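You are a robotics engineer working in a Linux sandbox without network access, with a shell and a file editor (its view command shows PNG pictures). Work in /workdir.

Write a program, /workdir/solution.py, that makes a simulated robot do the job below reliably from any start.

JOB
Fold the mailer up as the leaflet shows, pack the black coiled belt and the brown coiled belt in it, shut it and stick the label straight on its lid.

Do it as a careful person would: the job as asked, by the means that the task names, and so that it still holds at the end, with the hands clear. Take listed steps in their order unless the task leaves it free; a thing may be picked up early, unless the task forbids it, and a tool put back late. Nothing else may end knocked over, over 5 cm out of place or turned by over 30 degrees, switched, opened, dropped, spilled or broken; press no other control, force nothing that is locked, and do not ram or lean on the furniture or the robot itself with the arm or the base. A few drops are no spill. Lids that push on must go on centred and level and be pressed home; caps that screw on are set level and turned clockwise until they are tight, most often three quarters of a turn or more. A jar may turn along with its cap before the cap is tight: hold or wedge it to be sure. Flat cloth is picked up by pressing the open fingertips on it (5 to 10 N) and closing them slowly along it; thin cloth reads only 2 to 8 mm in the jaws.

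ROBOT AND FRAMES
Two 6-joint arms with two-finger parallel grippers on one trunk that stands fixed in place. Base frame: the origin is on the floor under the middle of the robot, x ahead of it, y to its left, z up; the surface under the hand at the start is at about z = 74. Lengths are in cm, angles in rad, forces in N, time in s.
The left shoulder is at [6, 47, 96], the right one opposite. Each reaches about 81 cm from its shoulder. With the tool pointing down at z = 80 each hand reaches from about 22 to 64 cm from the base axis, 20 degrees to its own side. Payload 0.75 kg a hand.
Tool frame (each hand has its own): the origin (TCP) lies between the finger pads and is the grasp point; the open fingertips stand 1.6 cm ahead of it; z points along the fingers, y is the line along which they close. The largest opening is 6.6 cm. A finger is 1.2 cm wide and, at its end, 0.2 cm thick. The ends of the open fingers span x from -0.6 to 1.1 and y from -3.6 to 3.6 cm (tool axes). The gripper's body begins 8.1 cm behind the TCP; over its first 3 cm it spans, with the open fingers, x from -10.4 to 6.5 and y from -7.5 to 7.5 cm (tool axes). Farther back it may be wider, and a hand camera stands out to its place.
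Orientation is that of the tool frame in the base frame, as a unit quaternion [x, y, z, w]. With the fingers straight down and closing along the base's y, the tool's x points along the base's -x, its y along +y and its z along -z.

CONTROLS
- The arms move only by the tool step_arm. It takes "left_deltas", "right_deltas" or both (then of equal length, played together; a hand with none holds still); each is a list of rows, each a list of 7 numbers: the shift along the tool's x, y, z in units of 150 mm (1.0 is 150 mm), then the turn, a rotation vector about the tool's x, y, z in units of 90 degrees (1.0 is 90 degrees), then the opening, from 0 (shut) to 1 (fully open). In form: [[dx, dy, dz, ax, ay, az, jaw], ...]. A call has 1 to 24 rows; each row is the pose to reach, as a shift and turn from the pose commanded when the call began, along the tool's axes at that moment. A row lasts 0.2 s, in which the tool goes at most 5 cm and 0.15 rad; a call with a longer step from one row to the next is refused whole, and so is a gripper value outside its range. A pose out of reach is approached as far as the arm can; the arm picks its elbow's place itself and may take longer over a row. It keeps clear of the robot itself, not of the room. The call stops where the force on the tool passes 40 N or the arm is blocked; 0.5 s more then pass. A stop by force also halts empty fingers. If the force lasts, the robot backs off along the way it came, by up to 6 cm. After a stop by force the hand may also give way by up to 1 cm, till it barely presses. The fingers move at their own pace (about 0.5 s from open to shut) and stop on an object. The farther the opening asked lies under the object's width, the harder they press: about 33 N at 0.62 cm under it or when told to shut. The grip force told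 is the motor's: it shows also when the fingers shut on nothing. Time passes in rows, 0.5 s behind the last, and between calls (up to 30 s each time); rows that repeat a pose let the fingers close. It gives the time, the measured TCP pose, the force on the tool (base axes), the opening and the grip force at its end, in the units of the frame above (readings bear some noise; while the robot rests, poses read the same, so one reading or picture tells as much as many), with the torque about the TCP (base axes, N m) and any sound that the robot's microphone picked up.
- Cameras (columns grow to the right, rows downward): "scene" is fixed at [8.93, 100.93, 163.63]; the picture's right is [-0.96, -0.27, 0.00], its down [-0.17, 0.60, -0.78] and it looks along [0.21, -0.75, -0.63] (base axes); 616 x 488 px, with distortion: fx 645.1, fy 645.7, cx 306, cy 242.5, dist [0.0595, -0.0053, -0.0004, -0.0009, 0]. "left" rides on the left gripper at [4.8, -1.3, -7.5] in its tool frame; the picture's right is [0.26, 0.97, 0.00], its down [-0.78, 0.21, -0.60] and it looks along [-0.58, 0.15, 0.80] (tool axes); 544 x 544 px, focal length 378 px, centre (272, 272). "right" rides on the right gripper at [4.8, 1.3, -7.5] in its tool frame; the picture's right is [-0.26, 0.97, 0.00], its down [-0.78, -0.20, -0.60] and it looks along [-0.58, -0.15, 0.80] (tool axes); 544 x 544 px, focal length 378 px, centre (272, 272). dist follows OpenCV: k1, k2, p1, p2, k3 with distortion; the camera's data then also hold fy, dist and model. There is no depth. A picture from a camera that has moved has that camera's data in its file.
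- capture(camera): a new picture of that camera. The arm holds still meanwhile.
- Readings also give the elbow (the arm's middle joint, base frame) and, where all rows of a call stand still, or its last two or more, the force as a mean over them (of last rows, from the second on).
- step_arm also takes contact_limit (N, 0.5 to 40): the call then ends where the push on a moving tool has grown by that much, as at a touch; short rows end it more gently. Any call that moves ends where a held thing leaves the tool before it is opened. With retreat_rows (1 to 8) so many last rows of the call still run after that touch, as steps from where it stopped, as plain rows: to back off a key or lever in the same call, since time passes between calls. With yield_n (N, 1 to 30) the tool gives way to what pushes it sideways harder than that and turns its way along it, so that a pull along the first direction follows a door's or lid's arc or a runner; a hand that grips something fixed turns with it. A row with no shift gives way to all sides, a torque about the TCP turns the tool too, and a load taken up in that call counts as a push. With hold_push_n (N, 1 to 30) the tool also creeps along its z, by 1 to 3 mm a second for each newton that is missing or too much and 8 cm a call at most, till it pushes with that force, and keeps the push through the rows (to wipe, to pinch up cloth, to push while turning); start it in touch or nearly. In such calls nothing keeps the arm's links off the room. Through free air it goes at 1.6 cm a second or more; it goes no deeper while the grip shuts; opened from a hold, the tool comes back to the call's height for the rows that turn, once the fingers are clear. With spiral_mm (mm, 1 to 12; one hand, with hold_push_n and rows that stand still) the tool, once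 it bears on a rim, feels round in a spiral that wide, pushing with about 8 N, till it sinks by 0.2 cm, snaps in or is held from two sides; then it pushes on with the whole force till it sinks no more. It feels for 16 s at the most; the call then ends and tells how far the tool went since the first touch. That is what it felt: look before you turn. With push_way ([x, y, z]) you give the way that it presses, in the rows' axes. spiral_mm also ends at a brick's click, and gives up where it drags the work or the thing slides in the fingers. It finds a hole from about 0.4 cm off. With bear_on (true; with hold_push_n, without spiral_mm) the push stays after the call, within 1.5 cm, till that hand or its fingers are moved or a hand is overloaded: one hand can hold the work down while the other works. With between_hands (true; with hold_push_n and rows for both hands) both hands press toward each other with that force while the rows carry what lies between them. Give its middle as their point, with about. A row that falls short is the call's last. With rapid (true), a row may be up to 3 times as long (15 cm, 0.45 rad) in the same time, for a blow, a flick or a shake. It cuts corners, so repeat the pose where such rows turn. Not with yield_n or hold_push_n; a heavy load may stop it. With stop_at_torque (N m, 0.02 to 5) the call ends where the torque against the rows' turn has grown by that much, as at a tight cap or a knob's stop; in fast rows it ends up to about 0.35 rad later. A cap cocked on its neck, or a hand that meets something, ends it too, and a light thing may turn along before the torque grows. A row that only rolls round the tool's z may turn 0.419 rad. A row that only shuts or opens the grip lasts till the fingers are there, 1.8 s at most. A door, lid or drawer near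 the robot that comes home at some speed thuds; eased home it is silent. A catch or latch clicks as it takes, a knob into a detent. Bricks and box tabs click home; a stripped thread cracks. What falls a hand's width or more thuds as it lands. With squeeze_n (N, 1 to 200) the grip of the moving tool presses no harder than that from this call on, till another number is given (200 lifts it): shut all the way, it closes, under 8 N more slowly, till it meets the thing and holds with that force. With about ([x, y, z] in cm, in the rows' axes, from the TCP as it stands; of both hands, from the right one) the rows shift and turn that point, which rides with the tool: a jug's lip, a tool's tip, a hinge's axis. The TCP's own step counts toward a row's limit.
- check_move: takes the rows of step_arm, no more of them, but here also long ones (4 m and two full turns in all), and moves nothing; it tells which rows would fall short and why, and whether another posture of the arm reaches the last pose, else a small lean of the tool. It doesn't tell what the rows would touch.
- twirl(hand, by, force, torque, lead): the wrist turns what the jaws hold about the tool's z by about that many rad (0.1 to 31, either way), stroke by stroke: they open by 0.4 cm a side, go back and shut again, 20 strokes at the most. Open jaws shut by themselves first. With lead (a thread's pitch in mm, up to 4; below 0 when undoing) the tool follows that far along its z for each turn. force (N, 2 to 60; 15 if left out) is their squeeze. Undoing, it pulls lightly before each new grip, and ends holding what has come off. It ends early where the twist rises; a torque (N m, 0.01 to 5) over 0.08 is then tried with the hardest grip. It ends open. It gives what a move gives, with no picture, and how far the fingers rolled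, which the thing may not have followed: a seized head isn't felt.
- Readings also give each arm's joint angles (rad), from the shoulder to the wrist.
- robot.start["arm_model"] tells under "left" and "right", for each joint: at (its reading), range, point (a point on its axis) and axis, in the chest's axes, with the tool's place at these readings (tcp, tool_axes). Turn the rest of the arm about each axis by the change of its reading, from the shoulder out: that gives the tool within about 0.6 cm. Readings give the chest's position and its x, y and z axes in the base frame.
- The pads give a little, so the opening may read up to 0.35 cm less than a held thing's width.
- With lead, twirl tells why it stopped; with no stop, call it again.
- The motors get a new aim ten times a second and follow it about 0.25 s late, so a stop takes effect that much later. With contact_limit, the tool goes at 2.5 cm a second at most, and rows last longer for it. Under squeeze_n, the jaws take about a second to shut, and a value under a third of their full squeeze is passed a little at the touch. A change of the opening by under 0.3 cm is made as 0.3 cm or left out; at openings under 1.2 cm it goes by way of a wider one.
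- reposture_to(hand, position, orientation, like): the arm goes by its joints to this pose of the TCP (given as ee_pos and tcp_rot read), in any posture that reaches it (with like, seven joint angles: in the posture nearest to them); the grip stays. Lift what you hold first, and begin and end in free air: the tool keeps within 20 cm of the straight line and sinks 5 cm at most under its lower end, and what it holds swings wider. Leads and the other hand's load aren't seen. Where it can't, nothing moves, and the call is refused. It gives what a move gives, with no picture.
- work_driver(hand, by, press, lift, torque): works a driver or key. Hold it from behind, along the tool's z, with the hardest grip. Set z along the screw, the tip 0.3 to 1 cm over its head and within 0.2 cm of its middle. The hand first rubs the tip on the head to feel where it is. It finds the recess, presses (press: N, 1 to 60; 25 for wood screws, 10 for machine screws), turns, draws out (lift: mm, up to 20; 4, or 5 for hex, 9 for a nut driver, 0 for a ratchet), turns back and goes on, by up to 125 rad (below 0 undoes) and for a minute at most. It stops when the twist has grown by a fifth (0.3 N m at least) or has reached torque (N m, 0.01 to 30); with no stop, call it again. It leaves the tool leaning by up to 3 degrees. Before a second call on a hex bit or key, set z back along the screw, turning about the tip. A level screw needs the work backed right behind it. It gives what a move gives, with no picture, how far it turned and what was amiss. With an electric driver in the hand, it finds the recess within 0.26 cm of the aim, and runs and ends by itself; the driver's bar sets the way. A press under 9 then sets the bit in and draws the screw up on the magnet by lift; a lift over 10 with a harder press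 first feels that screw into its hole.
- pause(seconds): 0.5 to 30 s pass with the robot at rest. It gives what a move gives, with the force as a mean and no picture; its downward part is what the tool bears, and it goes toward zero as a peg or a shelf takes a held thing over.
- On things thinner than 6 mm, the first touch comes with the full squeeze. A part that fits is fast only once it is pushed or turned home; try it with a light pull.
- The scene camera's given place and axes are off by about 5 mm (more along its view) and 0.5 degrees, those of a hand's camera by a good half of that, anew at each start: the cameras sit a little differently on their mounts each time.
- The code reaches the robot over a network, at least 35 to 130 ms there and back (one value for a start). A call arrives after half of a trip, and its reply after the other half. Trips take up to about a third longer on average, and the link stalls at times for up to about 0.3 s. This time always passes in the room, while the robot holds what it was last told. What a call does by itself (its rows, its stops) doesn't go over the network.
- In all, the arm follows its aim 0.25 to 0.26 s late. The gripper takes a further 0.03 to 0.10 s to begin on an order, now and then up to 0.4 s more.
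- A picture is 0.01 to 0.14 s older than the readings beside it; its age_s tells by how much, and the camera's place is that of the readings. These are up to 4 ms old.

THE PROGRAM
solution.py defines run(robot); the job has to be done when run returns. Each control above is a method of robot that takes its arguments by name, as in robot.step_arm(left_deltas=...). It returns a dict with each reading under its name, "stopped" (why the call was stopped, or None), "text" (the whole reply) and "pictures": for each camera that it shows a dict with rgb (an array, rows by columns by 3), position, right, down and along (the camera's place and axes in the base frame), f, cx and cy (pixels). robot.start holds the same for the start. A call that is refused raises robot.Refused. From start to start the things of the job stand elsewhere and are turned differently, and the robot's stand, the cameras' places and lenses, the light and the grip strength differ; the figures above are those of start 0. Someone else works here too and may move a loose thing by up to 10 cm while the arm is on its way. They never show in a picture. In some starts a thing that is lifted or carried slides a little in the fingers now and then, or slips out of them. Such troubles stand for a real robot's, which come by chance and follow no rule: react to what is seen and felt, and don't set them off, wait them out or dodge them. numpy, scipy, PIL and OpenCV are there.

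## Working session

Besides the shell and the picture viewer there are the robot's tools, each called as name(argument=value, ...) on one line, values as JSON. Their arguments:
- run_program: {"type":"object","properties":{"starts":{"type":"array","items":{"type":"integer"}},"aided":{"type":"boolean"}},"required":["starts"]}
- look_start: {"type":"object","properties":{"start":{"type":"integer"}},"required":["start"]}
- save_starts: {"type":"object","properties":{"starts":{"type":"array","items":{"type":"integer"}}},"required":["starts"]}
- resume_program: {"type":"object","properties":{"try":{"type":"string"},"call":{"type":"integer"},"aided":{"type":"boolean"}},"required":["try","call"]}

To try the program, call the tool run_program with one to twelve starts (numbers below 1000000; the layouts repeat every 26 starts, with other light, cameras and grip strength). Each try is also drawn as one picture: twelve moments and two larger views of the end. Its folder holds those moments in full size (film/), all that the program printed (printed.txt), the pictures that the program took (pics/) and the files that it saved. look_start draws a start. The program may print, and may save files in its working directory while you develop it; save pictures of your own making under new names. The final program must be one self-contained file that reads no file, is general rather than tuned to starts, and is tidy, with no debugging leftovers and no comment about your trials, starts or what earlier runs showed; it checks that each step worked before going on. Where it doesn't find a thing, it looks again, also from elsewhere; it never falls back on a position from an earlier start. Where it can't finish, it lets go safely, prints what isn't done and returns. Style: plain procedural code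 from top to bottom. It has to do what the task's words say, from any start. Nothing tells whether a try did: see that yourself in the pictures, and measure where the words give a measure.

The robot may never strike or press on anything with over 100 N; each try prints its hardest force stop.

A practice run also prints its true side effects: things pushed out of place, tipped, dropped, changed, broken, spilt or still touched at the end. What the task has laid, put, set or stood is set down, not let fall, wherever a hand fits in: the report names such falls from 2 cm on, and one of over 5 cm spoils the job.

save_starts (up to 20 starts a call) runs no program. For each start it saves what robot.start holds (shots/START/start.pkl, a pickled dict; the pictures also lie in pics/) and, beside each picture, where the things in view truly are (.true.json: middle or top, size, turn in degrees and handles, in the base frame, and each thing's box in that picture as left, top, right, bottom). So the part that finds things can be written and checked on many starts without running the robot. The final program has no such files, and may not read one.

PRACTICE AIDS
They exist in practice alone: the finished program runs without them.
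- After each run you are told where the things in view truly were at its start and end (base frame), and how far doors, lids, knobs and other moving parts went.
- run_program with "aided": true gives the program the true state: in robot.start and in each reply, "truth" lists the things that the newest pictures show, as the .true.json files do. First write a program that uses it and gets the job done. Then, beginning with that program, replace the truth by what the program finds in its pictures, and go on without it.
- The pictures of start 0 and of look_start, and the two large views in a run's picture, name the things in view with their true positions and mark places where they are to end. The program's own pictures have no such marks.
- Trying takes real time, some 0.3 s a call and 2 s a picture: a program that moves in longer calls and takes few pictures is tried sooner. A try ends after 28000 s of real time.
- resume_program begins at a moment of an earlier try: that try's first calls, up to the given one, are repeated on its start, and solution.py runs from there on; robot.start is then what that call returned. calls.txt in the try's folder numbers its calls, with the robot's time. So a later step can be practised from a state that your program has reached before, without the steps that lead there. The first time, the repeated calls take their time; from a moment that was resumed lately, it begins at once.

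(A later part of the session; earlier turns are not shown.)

```bash
cd /workdir && cat src/f_shut.py src/z_dev.py dev/dry.py
```

```text
# ---------------------------------------------------------------- the lid

def fold_tuck_flap(h, top=118):
    R, point = frame([-sin(20), -cos(20), 0], Z), np.array([23.2, 4.9, CARD / 2])
    grip, opened = pinched(h, 'tuck', point, R), pinched(h, 'tuck', point, R, 0.6)
    travel(h, pinched(h, 'tuck', point - 5.5 * R[:, 2], R, 0.6)({}))
    S['moving'] = ('tuck',)
    move(step=1.2, rest=1, **{h: [opened({}), grip({}), grip({})]})
    print('gap', S['reply'][h + '_finger_gap'], S['reply'][h + '_grasp_force'])
    bend(h, 'tuck', [{'tuck': 60, 'lid': -5}, {'tuck': top, 'lid': -10}], grip)
    angles('tuck top', (h, 'scene'))
    wait(5)
    bend(h, 'tuck', [{'tuck': 70, 'lid': 0}], grip)
    let_go(h, 0.4, 6)
    S['moving'] = ()


def fold_wing(h, top=165):
    def pushing(fold):
        a = fold['wing']
        R = leaning(np.interp(a, [30, 130], [5, -22]), 55, 35)
        point = spot(h, 'wing', [15.6, np.interp(a, [40, 100], [11.8, 11.4]), np.interp(a, [0, 40, 130], [-0.6, 0, -0.5])],
                     {**fold, 'lid': 6 * cos(a) * np.clip(a / 30, 0, 1)})
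        return at(h, point, R, push=np.interp(a, [0, 30], [0, 3]) * axes(h, 'wing', fold)[:, 2])
    start = pushing({'wing': -20})
    travel(h, start._replace(p=start.p - 4 * start.R[:, 2]))
    move(**{h: start})
    S['fold'][own(h, 'wing')] = -20
    bend(h, 'wing', [{'wing': 60}], pushing, step=1)
    angles('wing 60', (h, 'scene'))
    bend(h, 'wing', [{'wing': top}], pushing, step=1)
    angles('wing top', (h, 'scene'))
    wait(8)
    bend(h, 'wing', [{'wing': 70}], pushing)
    S['fold'][own(h, 'wing')] = 95
    let_go(h, 0.0)


def steady_box(h):
    R = leaning(-10, 38, 0)
    y = 8.48 - 0.48 * cos(38)
    travel(h, at(h, [0, y, 9], R))
    move(step=0.5, **{h: [at(h, [0, y, 6.9], R), at(h, [0, y, 6.5], R, push=-20 * Z)]})
    print('steady', tip(h))


def shut_lid(h, y=3.5):
    def closing(fold):
        lean = min(0, 90 - fold['lid'] - fold['tuck'] / 2)
        back = spot(h, 'lid', [19.2, y, -0.05], fold)
        jaw = 1.0
        if fold['lid'] > 42:
            way = back - spot(h, 'tuck', [23.4, y, -0.05], fold)
            lean = -np.degrees(np.arctan2(way[2], way[0]))
            jaw = np.linalg.norm(way) / GAP
        return at(h, back, pitched(X, lean, 1, 18), jaw, 1)

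    def pressing(fold):
        back = spot(h, 'lid', [19.2, y, -0.05], fold)
        return at(h, back, pitched(X, np.interp(fold['lid'], [68, 82], [-25, 0]), 1, 18), np.interp(fold['lid'], [68, 82], [0.45, 0.75]), 1)
    rest = S['fold']['tuck']
    start = closing({'lid': -7, 'tuck': rest})
    travel(h, raised(start, 6))
    S['moving'] = ('lid', 'tuck')
    move(**{h: start})
    S['fold']['lid'] = -7
    for fold in ({'lid': 20}, {'lid': 40}, {'lid': 48, 'tuck': rest + 5}, {'lid': 53, 'tuck': 116}, {'lid': 68, 'tuck': 110}):
        bend(h, 'lid', [{'tuck': rest, **fold}], closing, step=0.8)
        angles('lid', (h, 'scene'))
    bend(h, 'lid', [{'lid': 90, 'tuck': 90}], pressing, step=0.8)
    angles('down', (h, 'scene'))
    move(step=0.5, **{h: S[h]['goal']._replace(push=-12 * Z)})
    angles('pressed', (h, 'scene'))
    lift_off(h)
    S['moving'] = ()
import pickle, time
from scipy.spatial import cKDTree
np.set_printoptions(precision=2, suppress=True, linewidth=160)
LOG, MOVES, WARNED = [], [], set()
NAMES = {'front': 'front wall', 'back': 'back wall', 'lid': 'lid', 'tuck': 'tuck flap'}
for _h in HANDS:
    NAMES.update({_h + ' ' + a: _h + ' ' + b for a, b in (('front ear', 'front ear'), ('back ear', 'back ear'), ('wing', 'lid wing'), ('outer', 'outer wall'), ('top', 'wall top'), ('inner', 'inner wall'))})
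def dry(): return 'DRY' in globals()
def warn(kind, who, *rest):
    if (kind, who, S.get('tag')) not in WARNED: print('  !!', kind, S.get('tag'), who, *rest)
    WARNED.add((kind, who, S.get('tag')))
def keep(view, reply):
    if reply.get('truth'): S['truth'] = reply['truth']
    LOG.append(dict(name=view['name'], rgb=reply['pictures'][view['name']]['rgb'], view={k: v for k, v in view.items() if k not in ('rgb', 'grey', 'warm')}, fold=dict(S['fold']),
                    truth=reply.get('truth'), box=np.array(S.get('box', [0, 0, 0])), tag=S.get('tag'), t=S['reply']['time_s'], hands={h: (*true_pose(h), S['reply'][h+'_finger_gap']/GAP) for h in HANDS}))
def note(reply):
    MOVES.append({h: dict(sent=S[h]['sent'], read=read_pose(h), F=reply[h+'_contact_force'], T=reply[h+'_torque'], goal=tuple(S[h]['goal']), true=true_pose(h), stopped=reply['stopped'] or any('out of reach' in k for k in reply), way=S[h]['way'].copy(), tag=S.get('tag')) for h in HANDS})
    if reply.get('truth'): S['truth'] = reply['truth']
    for k in reply:
        if k not in S['robot'].start and not any(w in k for w in ('mean force', 'joints allow', 'truth', 'stops so far')):
            if 'reach' in k: warn('REACH', k[:5], str(reply[k])[:120], 't=%.0f' % reply['time_s'])
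            else: print('  **', S.get('tag'), 't=%.0f' % reply['time_s'], k, ':', str(reply[k])[:90])
def T():
    return {t['name']: t for t in S.get('truth') or S['robot'].start.get('truth') or []}
def now(name):
    return T().get('mailer ' + NAMES[name], {}).get('now', np.nan)
def true_box():
    m = T()['mailer']; return np.array([*m['centre'][:2], np.radians(m['yaw'] + 90)])
def short(n): return ''.join(w[0] for w in n.split()) if ' ' in n else n
def angles(tag='', cams=(), take=False):
    """print the true angles; take: adopt them and the box pose"""
    if not S.get('truth') or dry(): return
    seen = dict(T())
    for c in cams:
        look(c); seen.update(T())
    m = seen.get('mailer'); f = {n: seen['mailer ' + k]['now'] for n, k in NAMES.items() if 'mailer ' + k in seen}
    g = S.get('gauge', np.array([0.24, -0.27, -0.003]))
    print(tag, 't=%.0f' % S['reply']['time_s'], '(%.1f %.1f %.1f y%d t%d)' % (*to_box(m['centre'] + np.r_[g[:2], 0]), m['yaw'] + 90 - np.degrees(S['box'][2]), m['tilt']) if m else '',
          ' '.join('%s=%.0f' % (short(n), a) for n, a in f.items() if abs(a) > 0.9))
    if take:
        S['fold'].update(f)
        if m: S['box'] = np.array([*m['centre'][:2], np.radians(m['yaw'] + 90)]) + g
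def force(h):
    return mirror(h) @ box_axes().T @ np.array(S['reply'][h + '_contact_force'])
def save_state(name):
    d = {k: (dict(v, goal=tuple(v['goal'])) if k in HANDS else v) for k, v in S.items() if k not in ('robot', 'reply')}
    pickle.dump(d, open(name + '.pkl', 'wb'))
    print('STATE', name, 'at time', S['reply']['time_s'])
def load_state(path):
    S.update(pickle.load(open(path, 'rb')))
    for h in HANDS: S[h]['goal'] = Pose(*S[h]['goal'])
def dump():
    pickle.dump(LOG, open('log.pkl', 'wb')); pickle.dump(MOVES, open('moves.pkl', 'wb'))
def _frustum(a, b, d=0.8):
    a, b = np.array(a, float), np.array(b, float); out = []
    n = max(2, int(abs(a[4] - b[4]) / d) + 1)
    for k, t in enumerate(np.linspace(0, 1, n)):
        x0, x1, y0, y1, z = a + t * (b - a)
        xs = np.linspace(x0, x1, max(2, int(abs(x1 - x0) / d) + 1)); ys = np.linspace(y0, y1, max(2, int(abs(y1 - y0) / d) + 1))
        out += [(x, y, z) for i, x in enumerate(xs) for j, y in enumerate(ys) if k in (0, n - 1) or i in (0, len(xs) - 1) or j in (0, len(ys) - 1)]
    return np.array(out)
_FING = np.vstack([_frustum((-0.17, 0.79, 0, 0.2, 1.65), (-0.6, 1.1, 0, 0.35, 0.6), 0.5), _frustum((-0.6, 1.1, 0, 0.35, 0.6), (-2.8, 2.8, 0, 2.6, -5), 0.5), _frustum((-2.8, 2.8, 0, 2.6, -5), (-2.8, 2.8, 0, 2.6, -7.4))])
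_BODY = np.vstack([_frustum((-2.6, 2.6, -7.6, 7.6, -7.4), (-2.6, 2.6, -7.6, 7.6, -10.3)), _frustum((2.6, 6.5, -3, 3, -7), (2.6, 6.5, -3, 3, -9.5)),
                   _frustum((-11, -2.6, -2.2, 2.2, -9.5), (-11, -2.6, -2.2, 2.2, -13.5)), _frustum((-3.2, 3.2, -3.2, 3.2, -10.3), (-3.2, 3.2, -3.2, 3.2, -23), 1.2)])
def hand_local(jaw):
    f = _FING + [0, jaw * GAP / 2, 0]
    return np.vstack([f, f * [1, -1, 1], _BODY])
def hand_cloud(pose):
    return hand_local(pose.jaw) @ pose.R.T + pose.p
def _panel_points(name):
    poly = np.array(PANELS[name][3], np.float32); lo, hi = poly.min(0), poly.max(0)
    g = np.stack(np.meshgrid(*[np.linspace(a, b, int((b - a) / 0.4) + 2) for a, b in zip(lo, hi)]), -1).reshape(-1, 2)
    g = g[[cv2.pointPolygonTest(poly, tuple(map(float, q)), True) > -0.05 for q in g]]
    return np.c_[g, np.full(len(g), CARD / 2)]
_PANEL_POINTS = {n: _panel_points(n) for n in PANELS}
def box_cloud(fold, skip=()):
    names = [n for n in PANELS if n not in skip]
    return np.vstack([folded(n, _PANEL_POINTS[n], fold) for n in names]), np.concatenate([[n] * len(_PANEL_POINTS[n]) for n in names])
OBST = []
def obstacle_gap(c):
    best = (9, None)
    for name, centre, yaw, half, top in OBST:
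        q = abs((c[:, :2] - centre) @ rot(2, yaw)[:2, :2])
        side = np.linalg.norm(q, axis=1) - half if np.isscalar(half) else np.linalg.norm(np.maximum(q - half, 0), axis=1)
        d = np.hypot(np.maximum(side, 0), np.maximum(c[:, 2] - TABLE - top, 0))
        if d.min() < best[0]: best = (d.min(), name, d.argmin())
    return best
def check_path(h, path):
    if not dry(): return
    for pose in path[::-1][::2]:
        d = obstacle_gap(hand_cloud(pose))
        if d[0] < 0.8: warn('OBST', h + ' ' + d[1], round(d[0], 1), 'tool point', hand_local(pose.jaw)[d[2]], 'tcp', pose.p); break
    if 'box' in S:
        d = obstacle_gap(placed(box_cloud(S['fold'])[0], S['box']))
        if d[0] < 0.5: warn('OBST', 'mailer ' + d[1], round(d[0], 1))
    if OTHER[h] in HELD: HELD[OTHER[h]]['hand'] += [hand_cloud(p) for p in path[::-1][::2]]; HELD[OTHER[h]]['box'].append(placed(box_cloud(S['fold'])[0], S['box']))
    s = [slack(h, p, R) for p, R, *j in path]
    if min(s) < 0:
        p, R, *j = path[int(np.argmin(s))]; warn('SLACK', h, round(min(s), 2), p, inverse(h, p, R))
    tree = cKDTree(hand_cloud(S[OTHER[h]]['goal'])); worst = (9, None); low = 9; near = 99; hit = (9, None, None)
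    boxed = 'box' in S and not S.pop('checked', False)
    if boxed: pts, names = box_cloud(S['fold'], S.get('moving', ())); box = cKDTree(placed(pts, S['box']))
    for pose in path[::-1][::2]:
        loc = hand_local(pose.jaw); c = loc @ pose.R.T + pose.p; d = tree.query(c, distance_upper_bound=3)[0]
        if d.min() < worst[0]: worst = (d.min(), loc[d.argmin()])
        low = min(low, c[-len(_BODY):, 2].min() - TABLE); near = min(near, np.r_[c[c[:, 2] < 86, 0], 99].min())
        if boxed:
            m = loc[:, 2] < -1.0; d, k = box.query(c[m], distance_upper_bound=2)
            if d.min() < hit[0]: hit = (d.min(), loc[m][d.argmin()], names[k[d.argmin()]], to_box(pose.p))
    if worst[0] < 0.9: warn('HANDS', h, round(worst[0], 1), 'at tool point', worst[1])
    if low < 0.8: warn('LOW', h, round(low, 1))
    if near < 16.5: warn('BODY', h, round(near, 1))
    if hit[0] < 0.55: warn('BOX', h + ' ' + hit[2], round(hit[0], 1), 'tool point', hit[1], 'tcp', hit[3])
def check_fold(h, pose, fold, skip=()):
    S['checked'] = True
    if not dry(): return
    if OTHER[h] in HELD: HELD[OTHER[h]]['box'].append(placed(box_cloud(fold)[0], S['box']))
    for g, ps, sk in ((h, pose, skip), (OTHER[h], S[OTHER[h]]['goal'], ())):
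        pts, names = box_cloud(fold, sk); loc = hand_local(ps.jaw); loc = loc[loc[:, 2] < -1.0]
        d, k = cKDTree(placed(pts, S['box'])).query(loc @ ps.R.T + ps.p, distance_upper_bound=2)
        if d.min() < 0.55: warn('BOX', g + ' ' + names[k[d.argmin()]], round(d.min(), 1), 'tool point', loc[d.argmin()], 'tcp', to_box(ps.p), {short(n): round(a) for n, a in fold.items() if a})
HELD = {}
def held(h, x, y, R):
    if dry(): HELD[h] = dict(x=x, y=y, R=R, tag=S.get('tag'), hand=[], box=[placed(box_cloud(S['fold'])[0], S['box'])], region=S.pop('region', None))
def _thin(c, d=0.35):
    c = np.vstack(c); return c[np.unique(np.round(c / d).astype(np.int64) @ np.array([1, 4001, 16008001]), return_index=True)[1]]
def unheld(h):
    d = HELD.pop(h, None)
    if not d or not d['hand'] or d['tag'] not in OPT: return
    hand = cKDTree(_thin(d['hand'])); box = _thin(d['box']); box = cKDTree(box[box[:, 2] > TABLE + 0.5] if (box[:, 2] > TABLE + 0.5).any() else box - 50)
    loc = hand_local(0.0)[::2]; body = loc[:, 2] < -7
    def score(x, y, R, floor=-9):
        p = at(h, [x, y, 0.4], R); sl = min(slack(h, p.p, p.R), slack(h, p.p + 8 * Z, p.R)); c = loc @ p.R.T + p.p
        low = c[body, 2].min() - TABLE; near = np.r_[c[c[:, 2] < 86, 0], 99].min()
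        if min(sl * 10, low, near - 15.5) <= floor: return -9, None
        a = hand.query(c, distance_upper_bound=4)[0].min(); b = box.query(c, distance_upper_bound=4)[0].min()
        return min(sl * 10, low, near - 15.5, a, b), 'slack %.2f low %.1f x %.0f hand %.1f box %.1f' % (sl, low, near, a, b)
    print('  !! OPT', d['tag'], 'now', score(d['x'], d['y'], d['R'])[1])
    xs, ys = d['region'] or ([d['x']], [d['y']]); out = []; best = 0.3
    for x in xs:
        for y in ys:
            for lx in range(-40, 31, 10):
                for ly in range(-10, 56, 8):
                    for c in range(-180, 180, 20):
                        v, t = score(x, y, leaning(lx, ly, c), best * 0.7)
                        if t: out.append((min(v, 3) - 0.004 * np.hypot(lx, ly), x, y, lx, ly, c, t)); best = max(best, min(v, 3))
    for i, o in enumerate(sorted(out, reverse=True)[:5]): print('  !! OPT', d['tag'], i, '%.1f' % o[0], '%g, %g, leaning(%d, %d, %d)' % o[1:6], o[6])
OPT = ()
def foot(h, tag):
    if dry() or not S.get('truth'): return
    look(h); o, t, n = [now(h + ' ' + k) for k in ('outer', 'top', 'inner')]
    a = np.radians([o, o + t, o + t + n]); y = 8.82 + np.cumsum([5.91, 0.67, 6.0] * np.cos(a)); z = 0.14 + np.cumsum([5.91, 0.67, 6.0] * np.sin(a))
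    print(tag, 't=%.0f' % S['reply']['time_s'], o, t, n, 'foot %.2f %.2f' % (y[2], z[2]), 'gap', S['reply'][h + '_finger_gap'], S['reply'][h + '_grasp_force'], 'tip', tip(h), 'F', force(h))
"""dry run: python3 dev/dry.py STATE.pkl | START   (runs solution.py on an ideal robot; prints path warnings)"""
import sys, pickle, numpy as np, os, builtins
from scipy.spatial.transform import Rotation
os.makedirs('/workdir/tmp/dry', exist_ok=True)
arg = sys.argv[1] if sys.argv[1].isdigit() else os.path.abspath(sys.argv[1])
src = open('/workdir/solution.py').read()
class Fake:
    class Refused(Exception): pass
    def __init__(s):
        s.start = pickle.load(open('/workdir/shots/%s/start.pkl' % (arg if arg.isdigit() else 20), 'rb'))
        s.r = dict(s.start); s.pose = {}; s.n = 0; s.pics = 0
        for h in ('left', 'right'):
            s.pose[h] = (np.array(s.r[h + '_ee_pos']), Rotation.from_quat(s.r[h + '_tcp_rot']).as_matrix())
        if arg.isdigit():
            import json, glob
            s.r['truth'] = [t for f in glob.glob('/workdir/shots/%s/pics/*.true.json' % arg) for t in (lambda d: d if isinstance(d, list) else d['things'])(json.load(open(f)))]
        else:
            d = pickle.load(open(arg, 'rb'))
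            for h in ('left', 'right'): s.pose[h] = d[h]['sent']; s.r[h + '_finger_gap'] = d[h]['goal'][2] * 6.59
            s.r['truth'] = d.get('truth')
        s.start = s.reply()
    def reply(s):
        for h in ('left', 'right'):
            s.r[h + '_ee_pos'] = list(s.pose[h][0]); s.r[h + '_tcp_rot'] = list(Rotation.from_matrix(s.pose[h][1]).as_quat())
        s.r['stopped'] = None
        return dict(s.r)
    def step_arm(s, **k):
        s.n += 1
        for h in ('left', 'right'):
            rows = k.get(h + '_deltas')
            if rows:
                p, R = s.pose[h]; a = np.array(rows); prev = np.zeros(7)
                for r in a:
                    if np.linalg.norm(r[:3] - prev[:3]) * 15 > 5 * (3 if k.get('rapid') else 1) or (Rotation.from_rotvec(prev[3:6] * np.pi / 2).inv() * Rotation.from_rotvec(r[3:6] * np.pi / 2)).magnitude() > 0.15 * (3 if k.get('rapid') else 1): print('  !! REFUSED', h)
                    prev = r
                s.pose[h] = (p + R @ a[-1, :3] * 15, R @ Rotation.from_rotvec(a[-1, 3:6] * np.pi / 2).as_matrix()); s.r[h + '_finger_gap'] = a[-1, 6] * 6.59; n = len(a)
        s.r['time_s'] += 0.2 * n + 0.6
        return s.reply()
    def capture(s, camera):
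        s.pics += 1; return s.reply()
    def pause(s, seconds): s.r['time_s'] += seconds; return s.reply()
os.chdir('/workdir/tmp/dry')
G = {'__name__': 'sol'}
seen = set()
def quiet(*a, **k):
    t = ' '.join(str(x) for x in a)
    if t.startswith('  !!'):
        key = ' '.join(t.split()[:5] if 'SLACK' not in t else t.split()[:4])
        if key in seen: return
        seen.add(key)
    if t.startswith('  !!') or len(sys.argv) > 2: builtins.print(*a, **k)
G['print'] = quiet
exec(compile(src, 'solution.py', 'exec'), G)
G['dump'] = lambda: None; G['DRY'] = True; G['OPT'] = os.environ.get('OPT', '').split(',')
import json, glob, re
n = arg if arg.isdigit() else int(re.search(r'start(\d+)', arg).group(1)) % 26
seen_things = {(t['name'], round(t['centre'][0])): t for f in glob.glob('/workdir/shots/%s/pics/*.true.json' % n) for t in (lambda d: d if isinstance(d, list) else d['things'])(json.load(open(f))) if 'centre' in t}
for t in seen_things.values():
    c = np.array(t['centre'][:2])
    if t['name'] == 'coiled belt': G['OBST'].append(('belt', c, 0, 3.0, 1.8))
    if t['name'] == 'label':
        a = np.radians(t['yaw'] + 90); u = np.array([np.cos(a), np.sin(a)]); G['OBST'].append(('feeder', c + 3.2 * u, a, np.array([7.3, 5.9]), 7.6))
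r = Fake(); G['run'](r); [G['unheld'](h) for h in G['HANDS']]; print('dry: calls', r.n, 'pics', r.pics, 'time', round(r.r['time_s']))
```

```bash
cd /workdir && for f in dev/e10.py dev/e11.py dev/e12.py dev/e13.py dev/e14.py dev/e15.py dev/e16.py dev/over.py dev/top.py dev/sheet.py; do echo "=== $f"; cat $f; done; ls runs | tail -70 | tr '\n' ' '
```

```text
=== dev/e10.py
def run(robot):
    begin(robot)
    load_state('/workdir/runs/043_start20/s2.pkl'); h='left'
    S['tag']='front over'; y=2.5
    hold('right',3.5,7,leaning(0,38,40))
    R, finger = pitched(-X, 20)
    def pushing(fold, force=1):
        a = fold['front']
        point = spot(h, 'front', [-5.15 - np.interp(a, [8, 30, 60], [5.6, 5.0, 4.5]), y, -0.1], fold)
        return at(h, point, R, 0.5, finger, force * a / 25 * axes(h, 'front', fold)[:, 2])
    S['moving']=('front',)
    travel(h, pushing({'front':60},0), 9); S['fold']['front']=60
    bend(h, 'front', [{'front': 90}, {'front': 146}], pushing, step=0.8)
    angles('front top', (h,))
    wait(10)
    bend(h, 'front', [{'front': 100}, {'front': 78}], lambda fold: pushing(fold, 0))
    S['fold']['front'] = 88
    lift_off(h, 8); S['moving']=()
    lift_off('right', 8); travel('right',park_pose('right'))
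    angles('front',('scene','left'),take=True); save_state('s1')
    overfold_back_wall(h,146)
    angles('back',('scene','left'),take=True); save_state('s2')
    dump()
=== dev/e11.py
def run(robot):
    begin(robot)
    load_state('/workdir/runs/044_start20/s2.pkl'); h='left'
    S['tag']='ears'; S['region']=([-2,-1,0],[5,6,7])
    hold('right',-0.8,7,leaning(-10,42,103),force=28)
    for w in ('back','front'):
        S['tag']=w+' ear'; fold_ear(h,w)
    S['tag']='righting'; right_front_wall(h); right_back_wall(h)
    angles('ears',('scene','left'),take=True); save_state('s3')
    S['tag']='lift'; lift_side_wall(h); save_state('s4')
    S['tag']='roll'; roll_side_wall('left'); angles('side',('scene','left'),take=True); save_state('s5')
    dump()
=== dev/e12.py
def run(robot):
    begin(robot)
    S['box']=true_box()+[0.5,-0.5,0.02]
    move(step=4,left=park_pose('left'),right=park_pose('right'))
    if not dry(): calibrate()
    save_state('cal')
    print('gauge',S['box']-true_box())
    raise_back_wall('left',np.array([41,0,0.])); angles('rest',('scene','left')); wait(20); angles('rest later',('scene','left'))
    dump()
=== dev/e13.py
def run(robot):
    begin(robot)
    load_state('/workdir/runs/046_start20/s4.pkl'); h='left'
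    S['tag']='nudge'
    lift_off(h,6)
    push_front_wall(h,96); angles('nudged',('scene','left'),take=True)
    travel(h,park_pose(h)); slide('right',np.array([40,9,0.])); lift_off('right'); angles('slid',('scene','right'),take=True); S['tag']='pinch'
    hold_back_wall('right'); angles('pinched',('scene','left')); save_state('s1')
    S['tag']='roll'
    roll_side_wall('left'); angles('side',('scene','left'),take=True)
    let_go('right',0.6,9); angles('released',('scene','left','right'),take=True); wait(20); angles('later',('scene','left','right'),take=True); save_state('s2')
    dump()
=== dev/e14.py
def run(robot):
    begin(robot)
    load_state('/workdir/runs/057_start20/s3.pkl'); h='right'
    S['tag']='slide'; move(right=at(h,[-3,24,14],leaning(-10,30,35)))
    slide('left',np.array([39,7,0.0])); angles('slid',('scene',),take=True)
    S['tag']='lift'; lift_side_wall(h); save_state('s4')
    S['tag']='roll'; roll_side_wall(h); angles('side',('scene',h),take=True); save_state('s5')
    dump()
=== dev/e15.py
def run(robot):
    begin(robot)
    load_state('/workdir/runs/057_start20/s3.pkl'); h='right'
    S['tag']='slide'; move(right=at(h,[-3,24,14],leaning(-10,30,35)))
    let_go('left',0.5,4); grip_side_wall('left')
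    slide('left',np.array([39,8,0.0])); angles('slid',('scene',),take=True)
    S['tag']='lift'; lift_side_wall(h); save_state('s4')
    S['tag']='roll'; travel(h,at(h,[-4,22,16],leaning(-8,0,90))); travel(h,at(h,[-4,22,16],leaning(-8,0,-90))); roll_side_wall(h); angles('side',('scene',h),take=True); save_state('s5')
    S['tag']='press'; press_side_wall(h); angles('side',('scene',h),take=True); save_state('s6')
    dump()
=== dev/e16.py
def run(robot):
    begin(robot)
    load_state('/workdir/runs/063_start20/s1.pkl'); h='right'
    move(left=S['left']['goal']._replace(push=-20*Z))
    S['tag']='wing'; fold_wing(h); angles('wing',('scene',h),take=True); save_state('s2')
    S['tag']='swap'; move(right=at(h,[-6,24,16],leaning(-10,30,35))); slide('left',np.array([37,7,0.0])); angles('slid',('scene',),take=True); let_go('left',0.5,7); travel('left',at('left',[-4,24,16],leaning(0,30,35))); grip_side_wall('right')
    S['tag']='wing2'; fold_wing('left'); angles('wing',('scene','left'),take=True); let_go('right',0.5,7); save_state('s3')
    S['tag']='shut'; travel('left',at('left',[0,18,22],leaning(0,20,0))); travel('right',at('right',[-4,16,14],leaning(-10,38,0))); angles('free',('scene','left','right'),take=True); steady_box('right'); shut_lid('left'); angles('shut',('scene','left'),take=True); wait(20); angles('later',('scene','left'),take=True); save_state('s4')
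    dump()
=== dev/over.py
"""over.py RUN idx... [-z half_px]: logged pictures with the model (true angles) drawn over them -> tmp/s.png"""
import pickle,sys,glob,numpy as np,cv2
from PIL import Image
G={}
for f in ('a_core','b_vision','z_dev'): exec(open('/workdir/src/%s.py'%f).read(),G)
args=sys.argv[2:]; half=None; plain='-p' in args; args=[a for a in args if a!='-p']
if '-z' in args: k=args.index('-z'); half=int(args[k+1]); args=args[:k]+args[k+2:]
L=pickle.load(open('/workdir/runs/%s/log.pkl'%sys.argv[1],'rb'))
if not args: print(' '.join('%d:%s/%s/%.0f'%(i,e['name'][0],e['tag'],e['t']) for i,e in enumerate(L))); sys.exit()
tiles=[]; N=600 if len(args)<5 else 420
for i in map(int,args):
    e=L[i]; v=e['view']; fold=dict(e['fold'])
    for o in L:
        if abs(o['t']-e['t'])<0.6 and o['truth']:
            T={t['name']:t for t in o['truth']}
            fold.update({n:T['mailer '+k]['now'] for n,k in G['NAMES'].items() if 'mailer '+k in T})
    img=e['rgb']; H,W=img.shape[:2]
    c=G['project'](v,G['placed'](np.array([[0,0,7.]]),e['box']))[0] if half and e['name']=='scene' else np.array([W/2,H/2]); r=half if half and e['name']=='scene' else max(H,W)/2
    s=N/2/r; M=np.array([[s,0,N/2-s*c[0]],[0,s,N/2-s*c[1]]]); im=cv2.warpAffine(img,M,(N,N),flags=cv2.INTER_CUBIC)
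    im=(255*(im/255.)**0.7).astype(np.uint8)
    f=lambda P:(G['project'](v,P)*s+M[:,2])
    if not plain:
      for n,(_,_,_,poly) in G['PANELS'].items():
        P=G['placed'](G['folded'](n,np.c_[np.array(poly),np.full(len(poly),0.14)],fold),e['box'])
        if ((P-v['place'])@v['axes'][:,2]).min()>1: cv2.polylines(im,[(f(P)*16).astype(np.int32)],True,(0,255,0),1,cv2.LINE_AA,4)
      for h,(p,R,jaw) in e['hands'].items():
        for k in (-1,1): cv2.circle(im,tuple(f((p+R@G['tip_in_tool'](jaw,k))[None])[0].astype(int).tolist()),2,(255,0,0),-1)
    cv2.putText(im,'%d %s %.0f'%(i,e['tag'],e['t']),(4,14),0,0.45,(255,255,0)); tiles.append(im)
cols=2 if len(tiles)<5 else 3
while len(tiles)%cols: tiles.append(np.zeros_like(tiles[0]))
Image.fromarray(np.vstack([np.hstack(tiles[i:i+cols]) for i in range(0,len(tiles),cols)])).save('/workdir/tmp/s.png')
=== dev/top.py
import pickle,sys,json,glob,numpy as np,cv2
exec(open('/workdir/src/a_core.py').read()); exec(open('/workdir/src/b_vision.py').read())
def mk(pic,name):
    return dict(name=name,rgb=pic['rgb'],f=np.array([pic['f'],pic.get('fy',pic['f'])]),centre=np.array([pic['cx'],pic['cy']])-0.5,dist=pic.get('dist'),place=np.array(pic['position']),axes=np.column_stack([pic['right'],pic['down'],pic['along']]))
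def truth(k):
    out=[]
    for f in glob.glob(f'/workdir/shots/{k}/pics/*.true.json'):
        for t in json.load(open(f))['things']:
            if not any(o['name']==t['name'] and o.get('centre')==t.get('centre') for o in out): out.append(t)
    return out
if __name__=='__main__':
  sc=2.6; xs=np.arange(95,5,-1/sc); ys=np.arange(62,-50,-1/sc)
  P=np.stack([*np.meshgrid(xs,ys,indexing='ij'),np.full((len(xs),len(ys)),74.0)],-1)
  px=lambda p:(int((62-p[1])*sc),int((95-p[0])*sc))
  ims=[]
  for k in range(26):
    st=pickle.load(open(f'/workdir/shots/{k}/start.pkl','rb')); v=mk(st['pictures']['scene'],'scene')
    uv=project(v,P).astype(np.float32); im=cv2.remap(v['rgb'],uv[...,0],uv[...,1],cv2.INTER_LINEAR)
    for t in truth(k):
        if t['name']=='mailer':
            o=placed(np.c_[OUTLINE,0*OUTLINE[:,0]],[*t['centre'][:2],np.radians(t['yaw']+90)]); cv2.polylines(im,[np.array([px(p) for p in o])],True,(255,255,0),1)
        if t['name']=='coiled belt': cv2.circle(im,px(t['centre']),7,(0,255,0),1)
        if t['name']=='label':
            a=np.radians(t['yaw']+90); o=placed(np.array([[-1.7,-6,0],[10.2,-6,0],[10.2,6,0],[-1.7,6,0]]),[*t['centre'][:2],a]); cv2.polylines(im,[np.array([px(p) for p in o])],True,(0,255,255),1)
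    cv2.line(im,px((17,62)),px((17,-50)),(255,0,0),1); cv2.drawMarker(im,px((40,0)),(255,0,255),markerSize=6); cv2.drawMarker(im,px((66,0)),(255,0,255),markerSize=6)
    cv2.putText(im,str(k),(3,14),0,0.5,(255,255,255),1); ims.append(im)
  while len(ims)%5: ims.append(0*ims[0])
  W=np.vstack([np.hstack(ims[i:i+5]) for i in range(0,len(ims),5)]); cv2.imwrite('/workdir/tmp/s.png',W[...,::-1]); print(W.shape)
=== dev/sheet.py
import sys,glob
from PIL import Image, ImageDraw
def sheet(files,out,cols=3,scale=1.0,crop=None):
    ims=[Image.open(f).convert('RGB') for f in files]
    if crop: ims=[i.crop(crop) for i in ims]
    w=int(max(i.width for i in ims)*scale);h=int(max(i.height for i in ims)*scale)
    W=Image.new('RGB',(w*cols,h*((len(ims)+cols-1)//cols)))
    for k,(f,i) in enumerate(zip(files,ims)):
        i=i.resize((int(i.width*scale),int(i.height*scale)),Image.LANCZOS)
        ImageDraw.Draw(i).text((3,3),f.split('/')[-1],fill=(255,255,0))
        W.paste(i,(w*(k%cols),h*(k//cols)))
    W.save(out)
if __name__=='__main__':
    sheet(sys.argv[3:],'/workdir/tmp/s.png',int(sys.argv[1]),float(sys.argv[2]))
003_start0 004_start0 005_start19 006_start20 007_start20 008_start20 009_start20 010_start20 010_start23 010_start6 011_start20 012_start20 013_start20 013_start3 014_start20 015_start20 016_start20 017_start20 018_start20 019_start20 020_start20 021_start20 022_start20 023_start20 024_start20 025_start20 026_start20 027_start20 028_start20 029_start20 030_start20 031_start20 032_start20 033_start20 034_start20 035_start20 036_start20 037_start20 038_start20 039_start20 040_start20 041_start20 042_start20 043_start20 044_start20 045_start20 046_start20 047_start16 047_start23 047_start9 048_start20 049_start20 050_start20 051_start20 052_start20 053_start20 054_start20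 055_start20 056_start20 057_start20 058_start20 059_start20 060_start20 061_start20 062_start20 063_start20 064_start20 
```

```bash
cd /workdir && cat runs/064_start20/printed.txt; python3 dev/over.py 064
```

```text
wing 60 t=632 (-0.1 0.0 0.2 y0 t0) front=89 back=91 lfe=90 lbe=90 lw=1 lo=90 lt=82 li=98 rw=59 ro=90 rt=95 ri=84
wing top t=635 (-0.1 0.1 0.2 y0 t0) front=89 back=89 lid=-4 tuck=67 lfe=90 lbe=90 lw=1 lo=90 lt=82 li=98 rw=166 ro=90 rt=95 ri=84
wing t=648 (-0.1 0.1 0.2 y0 t0) front=89 back=89 lid=-1 tuck=67 lfe=90 lbe=90 lw=1 lo=90 lt=82 li=98 rw=99 ro=90 rt=95
STATE s2 at time 647.9
slid t=652 (-0.2 -0.1 0.2 y0 t0) front=90 back=89 lid=-1 tuck=67 lfe=90 lbe=90 lw=1 lo=90 lt=82 li=98 rw=99 rt=95
wing 60 t=672 (-0.0 -0.2 0.3 y1 t1) front=90 back=91 lid=4 lfe=89 lbe=90 lw=54 lo=90 lt=81 li=98 rfe=90 rbe=90 rw=99 ro=90 rt=95 ri=86
wing top t=676 (0.1 -0.2 0.2 y0 t1) lid=-4 tuck=66 lbe=89 lw=162 lt=81 rfe=90 rbe=90 rw=99 ro=90 rt=94 ri=86
wing t=688 (0.2 -0.2 0.2 y0 t0) front=90 back=89 lid=-1 lw=95 lt=81 rfe=89 rbe=89 rw=99 ro=90 rt=95 ri=86
STATE s3 at time 691.5
free t=699 (0.0 0.0 0.1 y0 t0) front=90 lid=-1 tuck=66 lw=95 lo=90 lt=81 rfe=89 rbe=89 rw=99 ro=90 rt=94 ri=86
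steady [-0.24  8.29  6.44]
lid t=709 (0.0 0.0 0.1 y0 t0) front=90 back=91 lid=12 tuck=66 lw=95 lt=81 li=98 rfe=90 rw=99 ro=90 rt=94 ri=86
lid t=711 (0.0 0.0 0.1 y0 t0) front=90 back=91 lid=31 tuck=66 lw=95 lt=81 li=98 rfe=90 rw=99 ro=90 rt=94 ri=86
lid t=713 (-0.1 -0.0 0.1 y1 t0) front=90 back=91 lid=18 tuck=82 lw=95 lt=81 li=98 rw=99 ro=90 rt=94
lid t=717 (-0.1 -0.0 0.1 y1 t0) front=90 back=91 lid=30 tuck=104 lw=95 li=98 rw=99 ro=90 rt=94 ri=86
lid t=719 (-0.1 -0.0 0.1 y1 t0) front=90 back=91 lid=46 tuck=104 lw=95 li=98 rw=99 ro=90 rt=94 ri=86
  ** shut t=724 stopped in row 14 (left hand) : the held thing left the tool; the commanded pose is now the measured one
down t=724 (-1.0 0.1 0.1 y6 t0) front=89 back=91 lid=86 tuck=94 lfe=89 lw=95 lo=90 lt=81 li=98 rw=99 ro=90 rt=94 ri=86
  ** shut t=725 stopped in row 1 (left hand) : the held thing left the tool; the commanded pose is now the measured one
pressed t=725 (-1.0 0.1 0.1 y6 t0) front=89 lid=86 tuck=93 lfe=89 lw=95 lo=90 lt=81 li=98 rw=99 ro=90 rt=94
shut t=727 (-1.0 0.2 0.1 y6 t0) front=89 back=91 lid=86 tuck=93 lfe=89 lw=95 lt=81 li=98 rw=99 ro=90 rt=94 ri=86
later t=748 (0.0 0.0 0.1 y0 t0) front=89 back=91 lid=86 tuck=93 li=98 rw=99 ro=90 rt=94 ri=86
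STATE s4 at time 747.8Traceback (most recent call last):
  File "/workdir/dev/over.py", line 8, in <module>
    L=pickle.load(open('/workdir/runs/%s/log.pkl'%sys.argv[1],'rb'))
                  ~~~~^^^^^^^^^^^^^^^^^^^^^^^^^^^^^^^^^^^^^^^^^^^^^
FileNotFoundError: [Errno 2] No such file or directory: '/workdir/runs/064/log.pkl'
```

```bash
cd /workdir && python3 dev/over.py 064_start20; python3 dev/over.py 064_start20 17 19 21 23 25 27 -z 90 -p
```

```text
0:r/wing/632 1:s/wing/632 2:r/wing/635 3:s/wing/635 4:s/wing/648 5:r/wing/648 6:s/swap/652 7:l/wing2/672 8:s/wing2/672 9:l/wing2/676 10:s/wing2/676 11:s/wing2/688 12:l/wing2/688 13:s/shut/699 14:l/shut/699 15:r/shut/699 16:l/shut/709 17:s/shut/709 18:l/shut/711 19:s/shut/711 20:l/shut/713 21:s/shut/713 22:l/shut/717 23:s/shut/717 24:l/shut/719 25:s/shut/719 26:l/shut/724 27:s/shut/724 28:l/shut/725 29:s/shut/725 30:s/shut/727 31:l/shut/727 32:s/shut/748 33:l/shut/748
```

View /workdir/tmp/s.png

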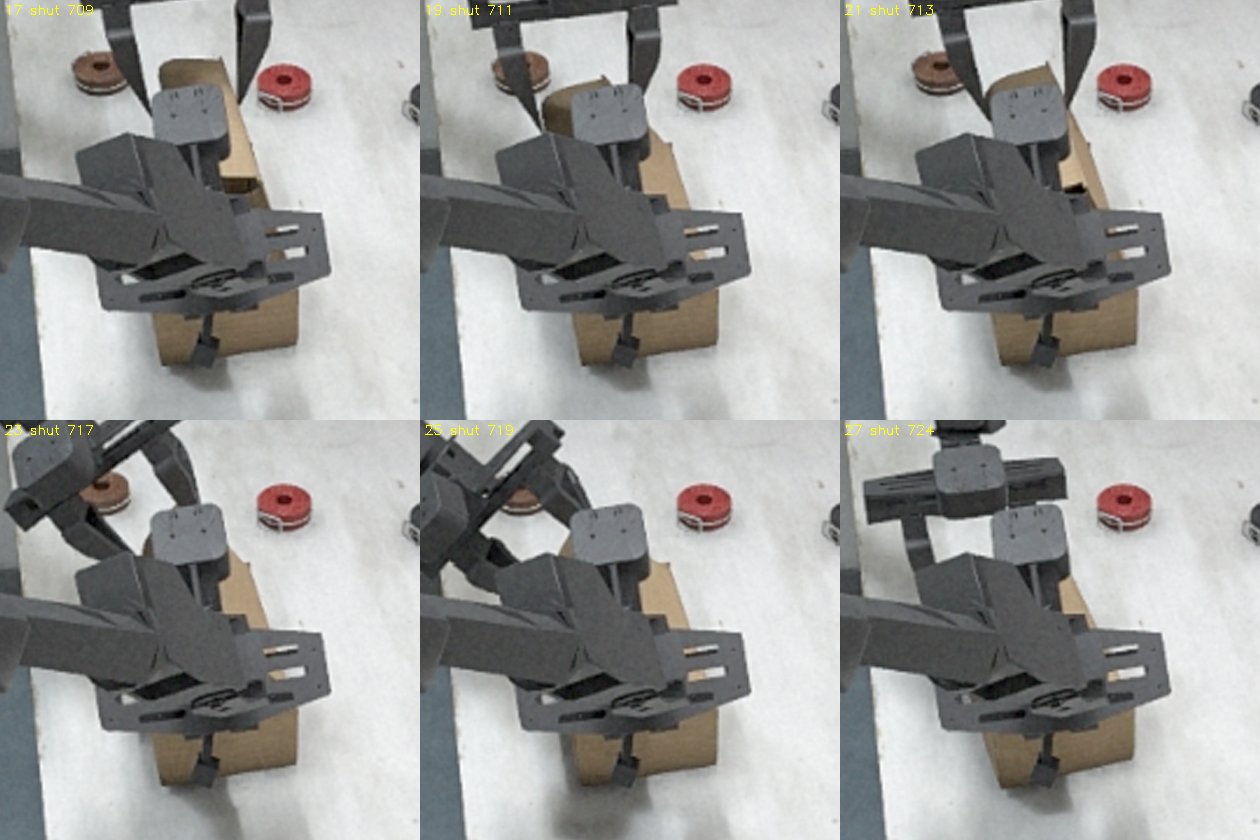

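```bash
cd /workdir && python3 dev/over.py 064_start20 16 18 20 22 24 26 -p
```

```text
(no output)
```

View /workdir/tmp/s.png

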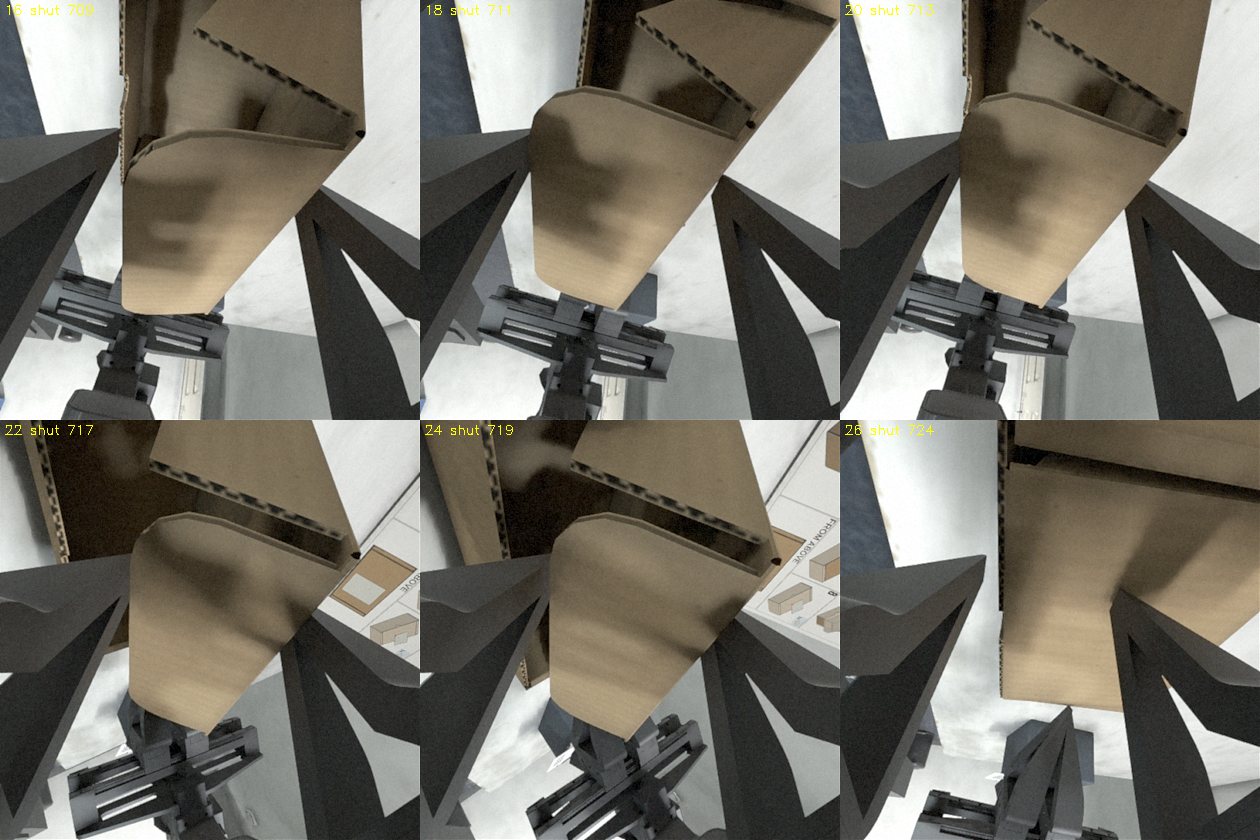

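```bash
cd /workdir && cat dev/tips.py; python3 dev/tips.py 064_start20 left shut 1
```

```text
"""tips.py RUN hand tag finger [statefile]: goal and true fingertip (box frame) after each call"""
import pickle,sys,numpy as np
np.set_printoptions(precision=2,suppress=True,linewidth=170)
G={}; exec(open('/workdir/src/a_core.py').read(),G)
run,h,tag,fi=sys.argv[1:5]
M=pickle.load(open('/workdir/runs/%s/moves.pkl'%run,'rb')); L=pickle.load(open('/workdir/runs/%s/log.pkl'%run,'rb'))
G['S']['box']=[e['box'] for e in L if e['tag']==tag][0]
for m in M:
    r=m[h]
    if r['tag']!=tag: continue
    g=r['goal']; p,R=r['true']; f=lambda p,R: G['to_box'](p+R@G['tip_in_tool'](g[2],int(fi)))
    o=m[G['OTHER'][h]]
    print('goal',f(g[0],g[1]),'true',f(p,R),'F',np.array(r['F']),'jaw %.2f'%g[2],'other',G['to_box'](o['true'][0]),np.array(o['F']))
goal [-0. 18. 22.] true [ 0.13 17.93 21.96] F [ 0.9 -0.1 -3.9] jaw 0.00 other [-6.34 -8.72 11.05] [ 1.9  6.1 -4.3]
goal [-0. 18. 22.] true [ 0.18 17.92 22.07] F [ 2.1 -0.9 -1.3] jaw 0.00 other [ -4.38 -16.83  15.41] [ 4.6  4.5 -2.1]
goal [-0. 18. 22.] true [ 0.2  17.89 22.13] F [ 1.4  0.5 -0.8] jaw 0.00 other [-0.44 -9.11 10.67] [-3.9 -4.3  1.9]
goal [-0. 18. 22.] true [ 0.19 17.9  22.18] F [ 1.4  0.1 -2. ] jaw 0.00 other [-0.45 -9.05  7.92] [-1.1 -4.6 25.6]
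goal [ 6.55  3.5  20.09] true [ 6.36  3.64 19.97] F [-4.8  3.8 -1.5] jaw 1.00 other [-0.45 -9.05  7.92] [-1.3 -4.  24.2]
goal [ 6.55  3.5  14.09] true [ 6.57  3.69 14.19] F [1.3 0.3 2. ] jaw 1.00 other [-0.45 -9.05  7.92] [-1.5 -3.6 24.8]
goal [ 2.76  3.5  13.8 ] true [ 3.24  3.73 13.92] F [ 7.  -6.3 -0.4] jaw 1.00 other [-0.45 -9.05  7.92] [-0.7 -3.9 24.6]
goal [ 0.26  3.5  12.49] true [ 1.05  3.76 12.72] F [ 6.8 -3.6  1.6] jaw 1.00 other [-0.45 -9.05  7.93] [-1.1 -4.3 25.2]
goal [-0.59  3.5  11.73] true [ 1.27  3.73 13.63] F [ 8.8 -4.1  8.7] jaw 0.55 other [-0.44 -9.03  7.92] [ 0.1 -3.4 23.1]
goal [-1.06  3.5  11.2 ] true [-0.16  3.67 12.23] F [-2.   4.8 13.6] jaw 0.40 other [-0.43 -9.04  7.91] [-0.3 -2.3 22.9]
goal [-2.18  3.5   9.39] true [-1.19  3.57 10.67] F [-3.   4.4 14.8] jaw 0.42 other [-0.42 -9.05  7.91] [-0.8 -2.4 22.9]
goal [-2.89  3.5   6.37] true [-2.17  3.54  6.7 ] F [-1.1 -0.1  1.5] jaw 0.75 other [-0.46 -8.99  7.9 ] [-1.7 -1.6  3.5]
goal [-2.17  3.54  6.7 ] true [-2.19  3.56  6.66] F [ 0.9 -0.2  2.4] jaw 0.75 other [-0.45 -8.99  7.91] [-1.5 -0.9  0.9]
goal [-2.19  3.56 15.66] true [-2.1   3.38 15.68] F [ 0.3 -0.7 -2.7] jaw 0.75 other [-0.45 -8.99  7.92] [ 0.6  0.  -0.2]
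```

```bash
cd /workdir && python3 dev/top.py && python3 - <<'E'
import sys; sys.path.insert(0,'dev')
import json,glob,numpy as np
def truth(k):
    out=[]
    for f in glob.glob(f'/workdir/shots/{k}/pics/*.true.json'):
        for t in json.load(open(f))['things']:
            if not any(o['name']==t['name'] and o.get('centre')==t.get('centre') for o in out): out.append(t)
    return out
for t in truth(20):
    if not t['name'].startswith('mailer '): print(t)
for k in range(26):
    T=truth(k); s='%2d '%k
    for t in T:
        if t['name']=='mailer': s+='M(%.0f %.0f %.0f) '%(*t['centre'][:2],t['yaw']+90)
    for t in T:
        if t['name']=='label': s+='L(%.0f %.0f %.0f) '%(*t['centre'][:2],t['yaw']+90)
    for t in T:
        if t['name']=='coiled belt': s+='%s(%.0f %.0f) '%(t.get('colour','b')[:3],*t['centre'][:2])
    for t in T:
        if 'leaflet' in t['name'] and 'centre' in t: s+='F(%.0f %.0f %.0f) '%(*t['centre'][:2],t.get('yaw',0))
    print(s)
E
```

```text
(1410, 1460, 3)
{'name': 'mailer', 'centre': [33.8, 1.6, 74.1], 'size': [17.6, 10.3, 0.3], 'yaw': -84.0, 'tilt': 0, 'foot_top_z': [74.0, 74.3], 'box': [226, 252, 308, 334]}
{'name': 'coiled belt', 'centre': [61.7, 25.5, 74.9], 'size': [5.6, 5.2, 1.8], 'yaw': -159.0, 'tilt': 0, 'foot_top_z': [74.0, 75.8], 'box': [362, 180, 390, 201]}
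{'name': 'coiled belt', 'centre': [31.9, 36.9, 74.9], 'size': [5.6, 5.2, 1.8], 'yaw': 130.0, 'tilt': 0, 'foot_top_z': [74.0, 75.8], 'box': [224, 168, 246, 188]}
{'name': 'label', 'centre': [37.5, -29.2, 81.5], 'size': [6.0, 8.0, 0.0], 'yaw': -101.0, 'tilt': 0, 'foot_top_z': [81.5, 81.6], 'box': [294, 395, 358, 438]}
{'name': 'coiled belt', 'centre': [48.4, 30.8, 74.9], 'size': [5.6, 5.2, 1.8], 'yaw': -130.0, 'tilt': 0, 'foot_top_z': [74.0, 75.8], 'box': [300, 173, 324, 195]}
 0 M(29 5 -20) L(38 -31 -11) b(27 33) b(59 11) 
 1 M(37 -5 -34) L(44 -32 -38) b(55 25) b(30 37) b(43 31) 
 2 M(25 2 -2) L(32 -28 23) b(50 24) b(41 22) 
 3 M(34 -0 -32) L(34 -30 19) b(58 30) b(35 23) b(43 36) 
 4 M(28 8 -17) L(41 -32 37) b(52 21) b(52 30) 
 5 M(35 -3 17) L(54 -35 -5) b(48 22) b(68 34) 
 6 M(38 -1 7) L(61 -34 -31) b(36 33) b(50 21) 
 7 M(34 12 -11) L(56 -20 8) b(29 36) b(28 57) b(43 46) 
 8 M(30 -3 -37) L(52 -28 -10) b(33 37) b(54 16) 
 9 M(36 6 -4) L(32 -29 -7) b(58 30) b(61 15) b(43 31) 
10 M(35 0 -28) L(57 -33 17) b(59 23) b(31 27) 
11 M(34 -5 15) L(52 -31 -22) b(30 42) b(55 25) b(43 31) 
12 M(23 -0 4) L(45 -28 10) b(29 35) b(59 30) 
13 M(36 11 -18) L(58 -28 -16) b(28 34) b(63 28) b(48 36) 
14 M(32 8 -25) L(52 -16 22) b(52 46) b(53 19) 
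15 M(30 9 19) L(38 -24 29) b(28 47) b(57 23) 
16 M(33 -4 4) L(45 -31 -33) b(29 34) b(38 42) b(43 31) 
17 M(37 8 -29) L(33 -29 14) b(60 23) b(53 40) b(43 41) 
18 M(34 2 -27) L(54 -32 10) b(32 30) b(44 49) b(43 36) 
19 M(36 20 -17) L(49 -22 -36) b(64 28) b(64 38) b(48 41) 
20 M(34 2 6) L(38 -29 -11) b(62 26) b(32 37) b(48 31) 
21 M(25 6 -25) L(41 -19 -23) b(30 32) b(48 24) b(38 41) 
22 M(36 6 31) L(30 -33 0) b(27 32) b(56 34) 
23 M(33 8 1) L(50 -27 17) b(64 22) b(47 26) 
24 M(32 8 18) L(37 -29 1) b(34 46) b(30 36) b(43 41) 
25 M(38 -2 -57) L(34 -32 -44) b(59 16) b(63 -21) 
```

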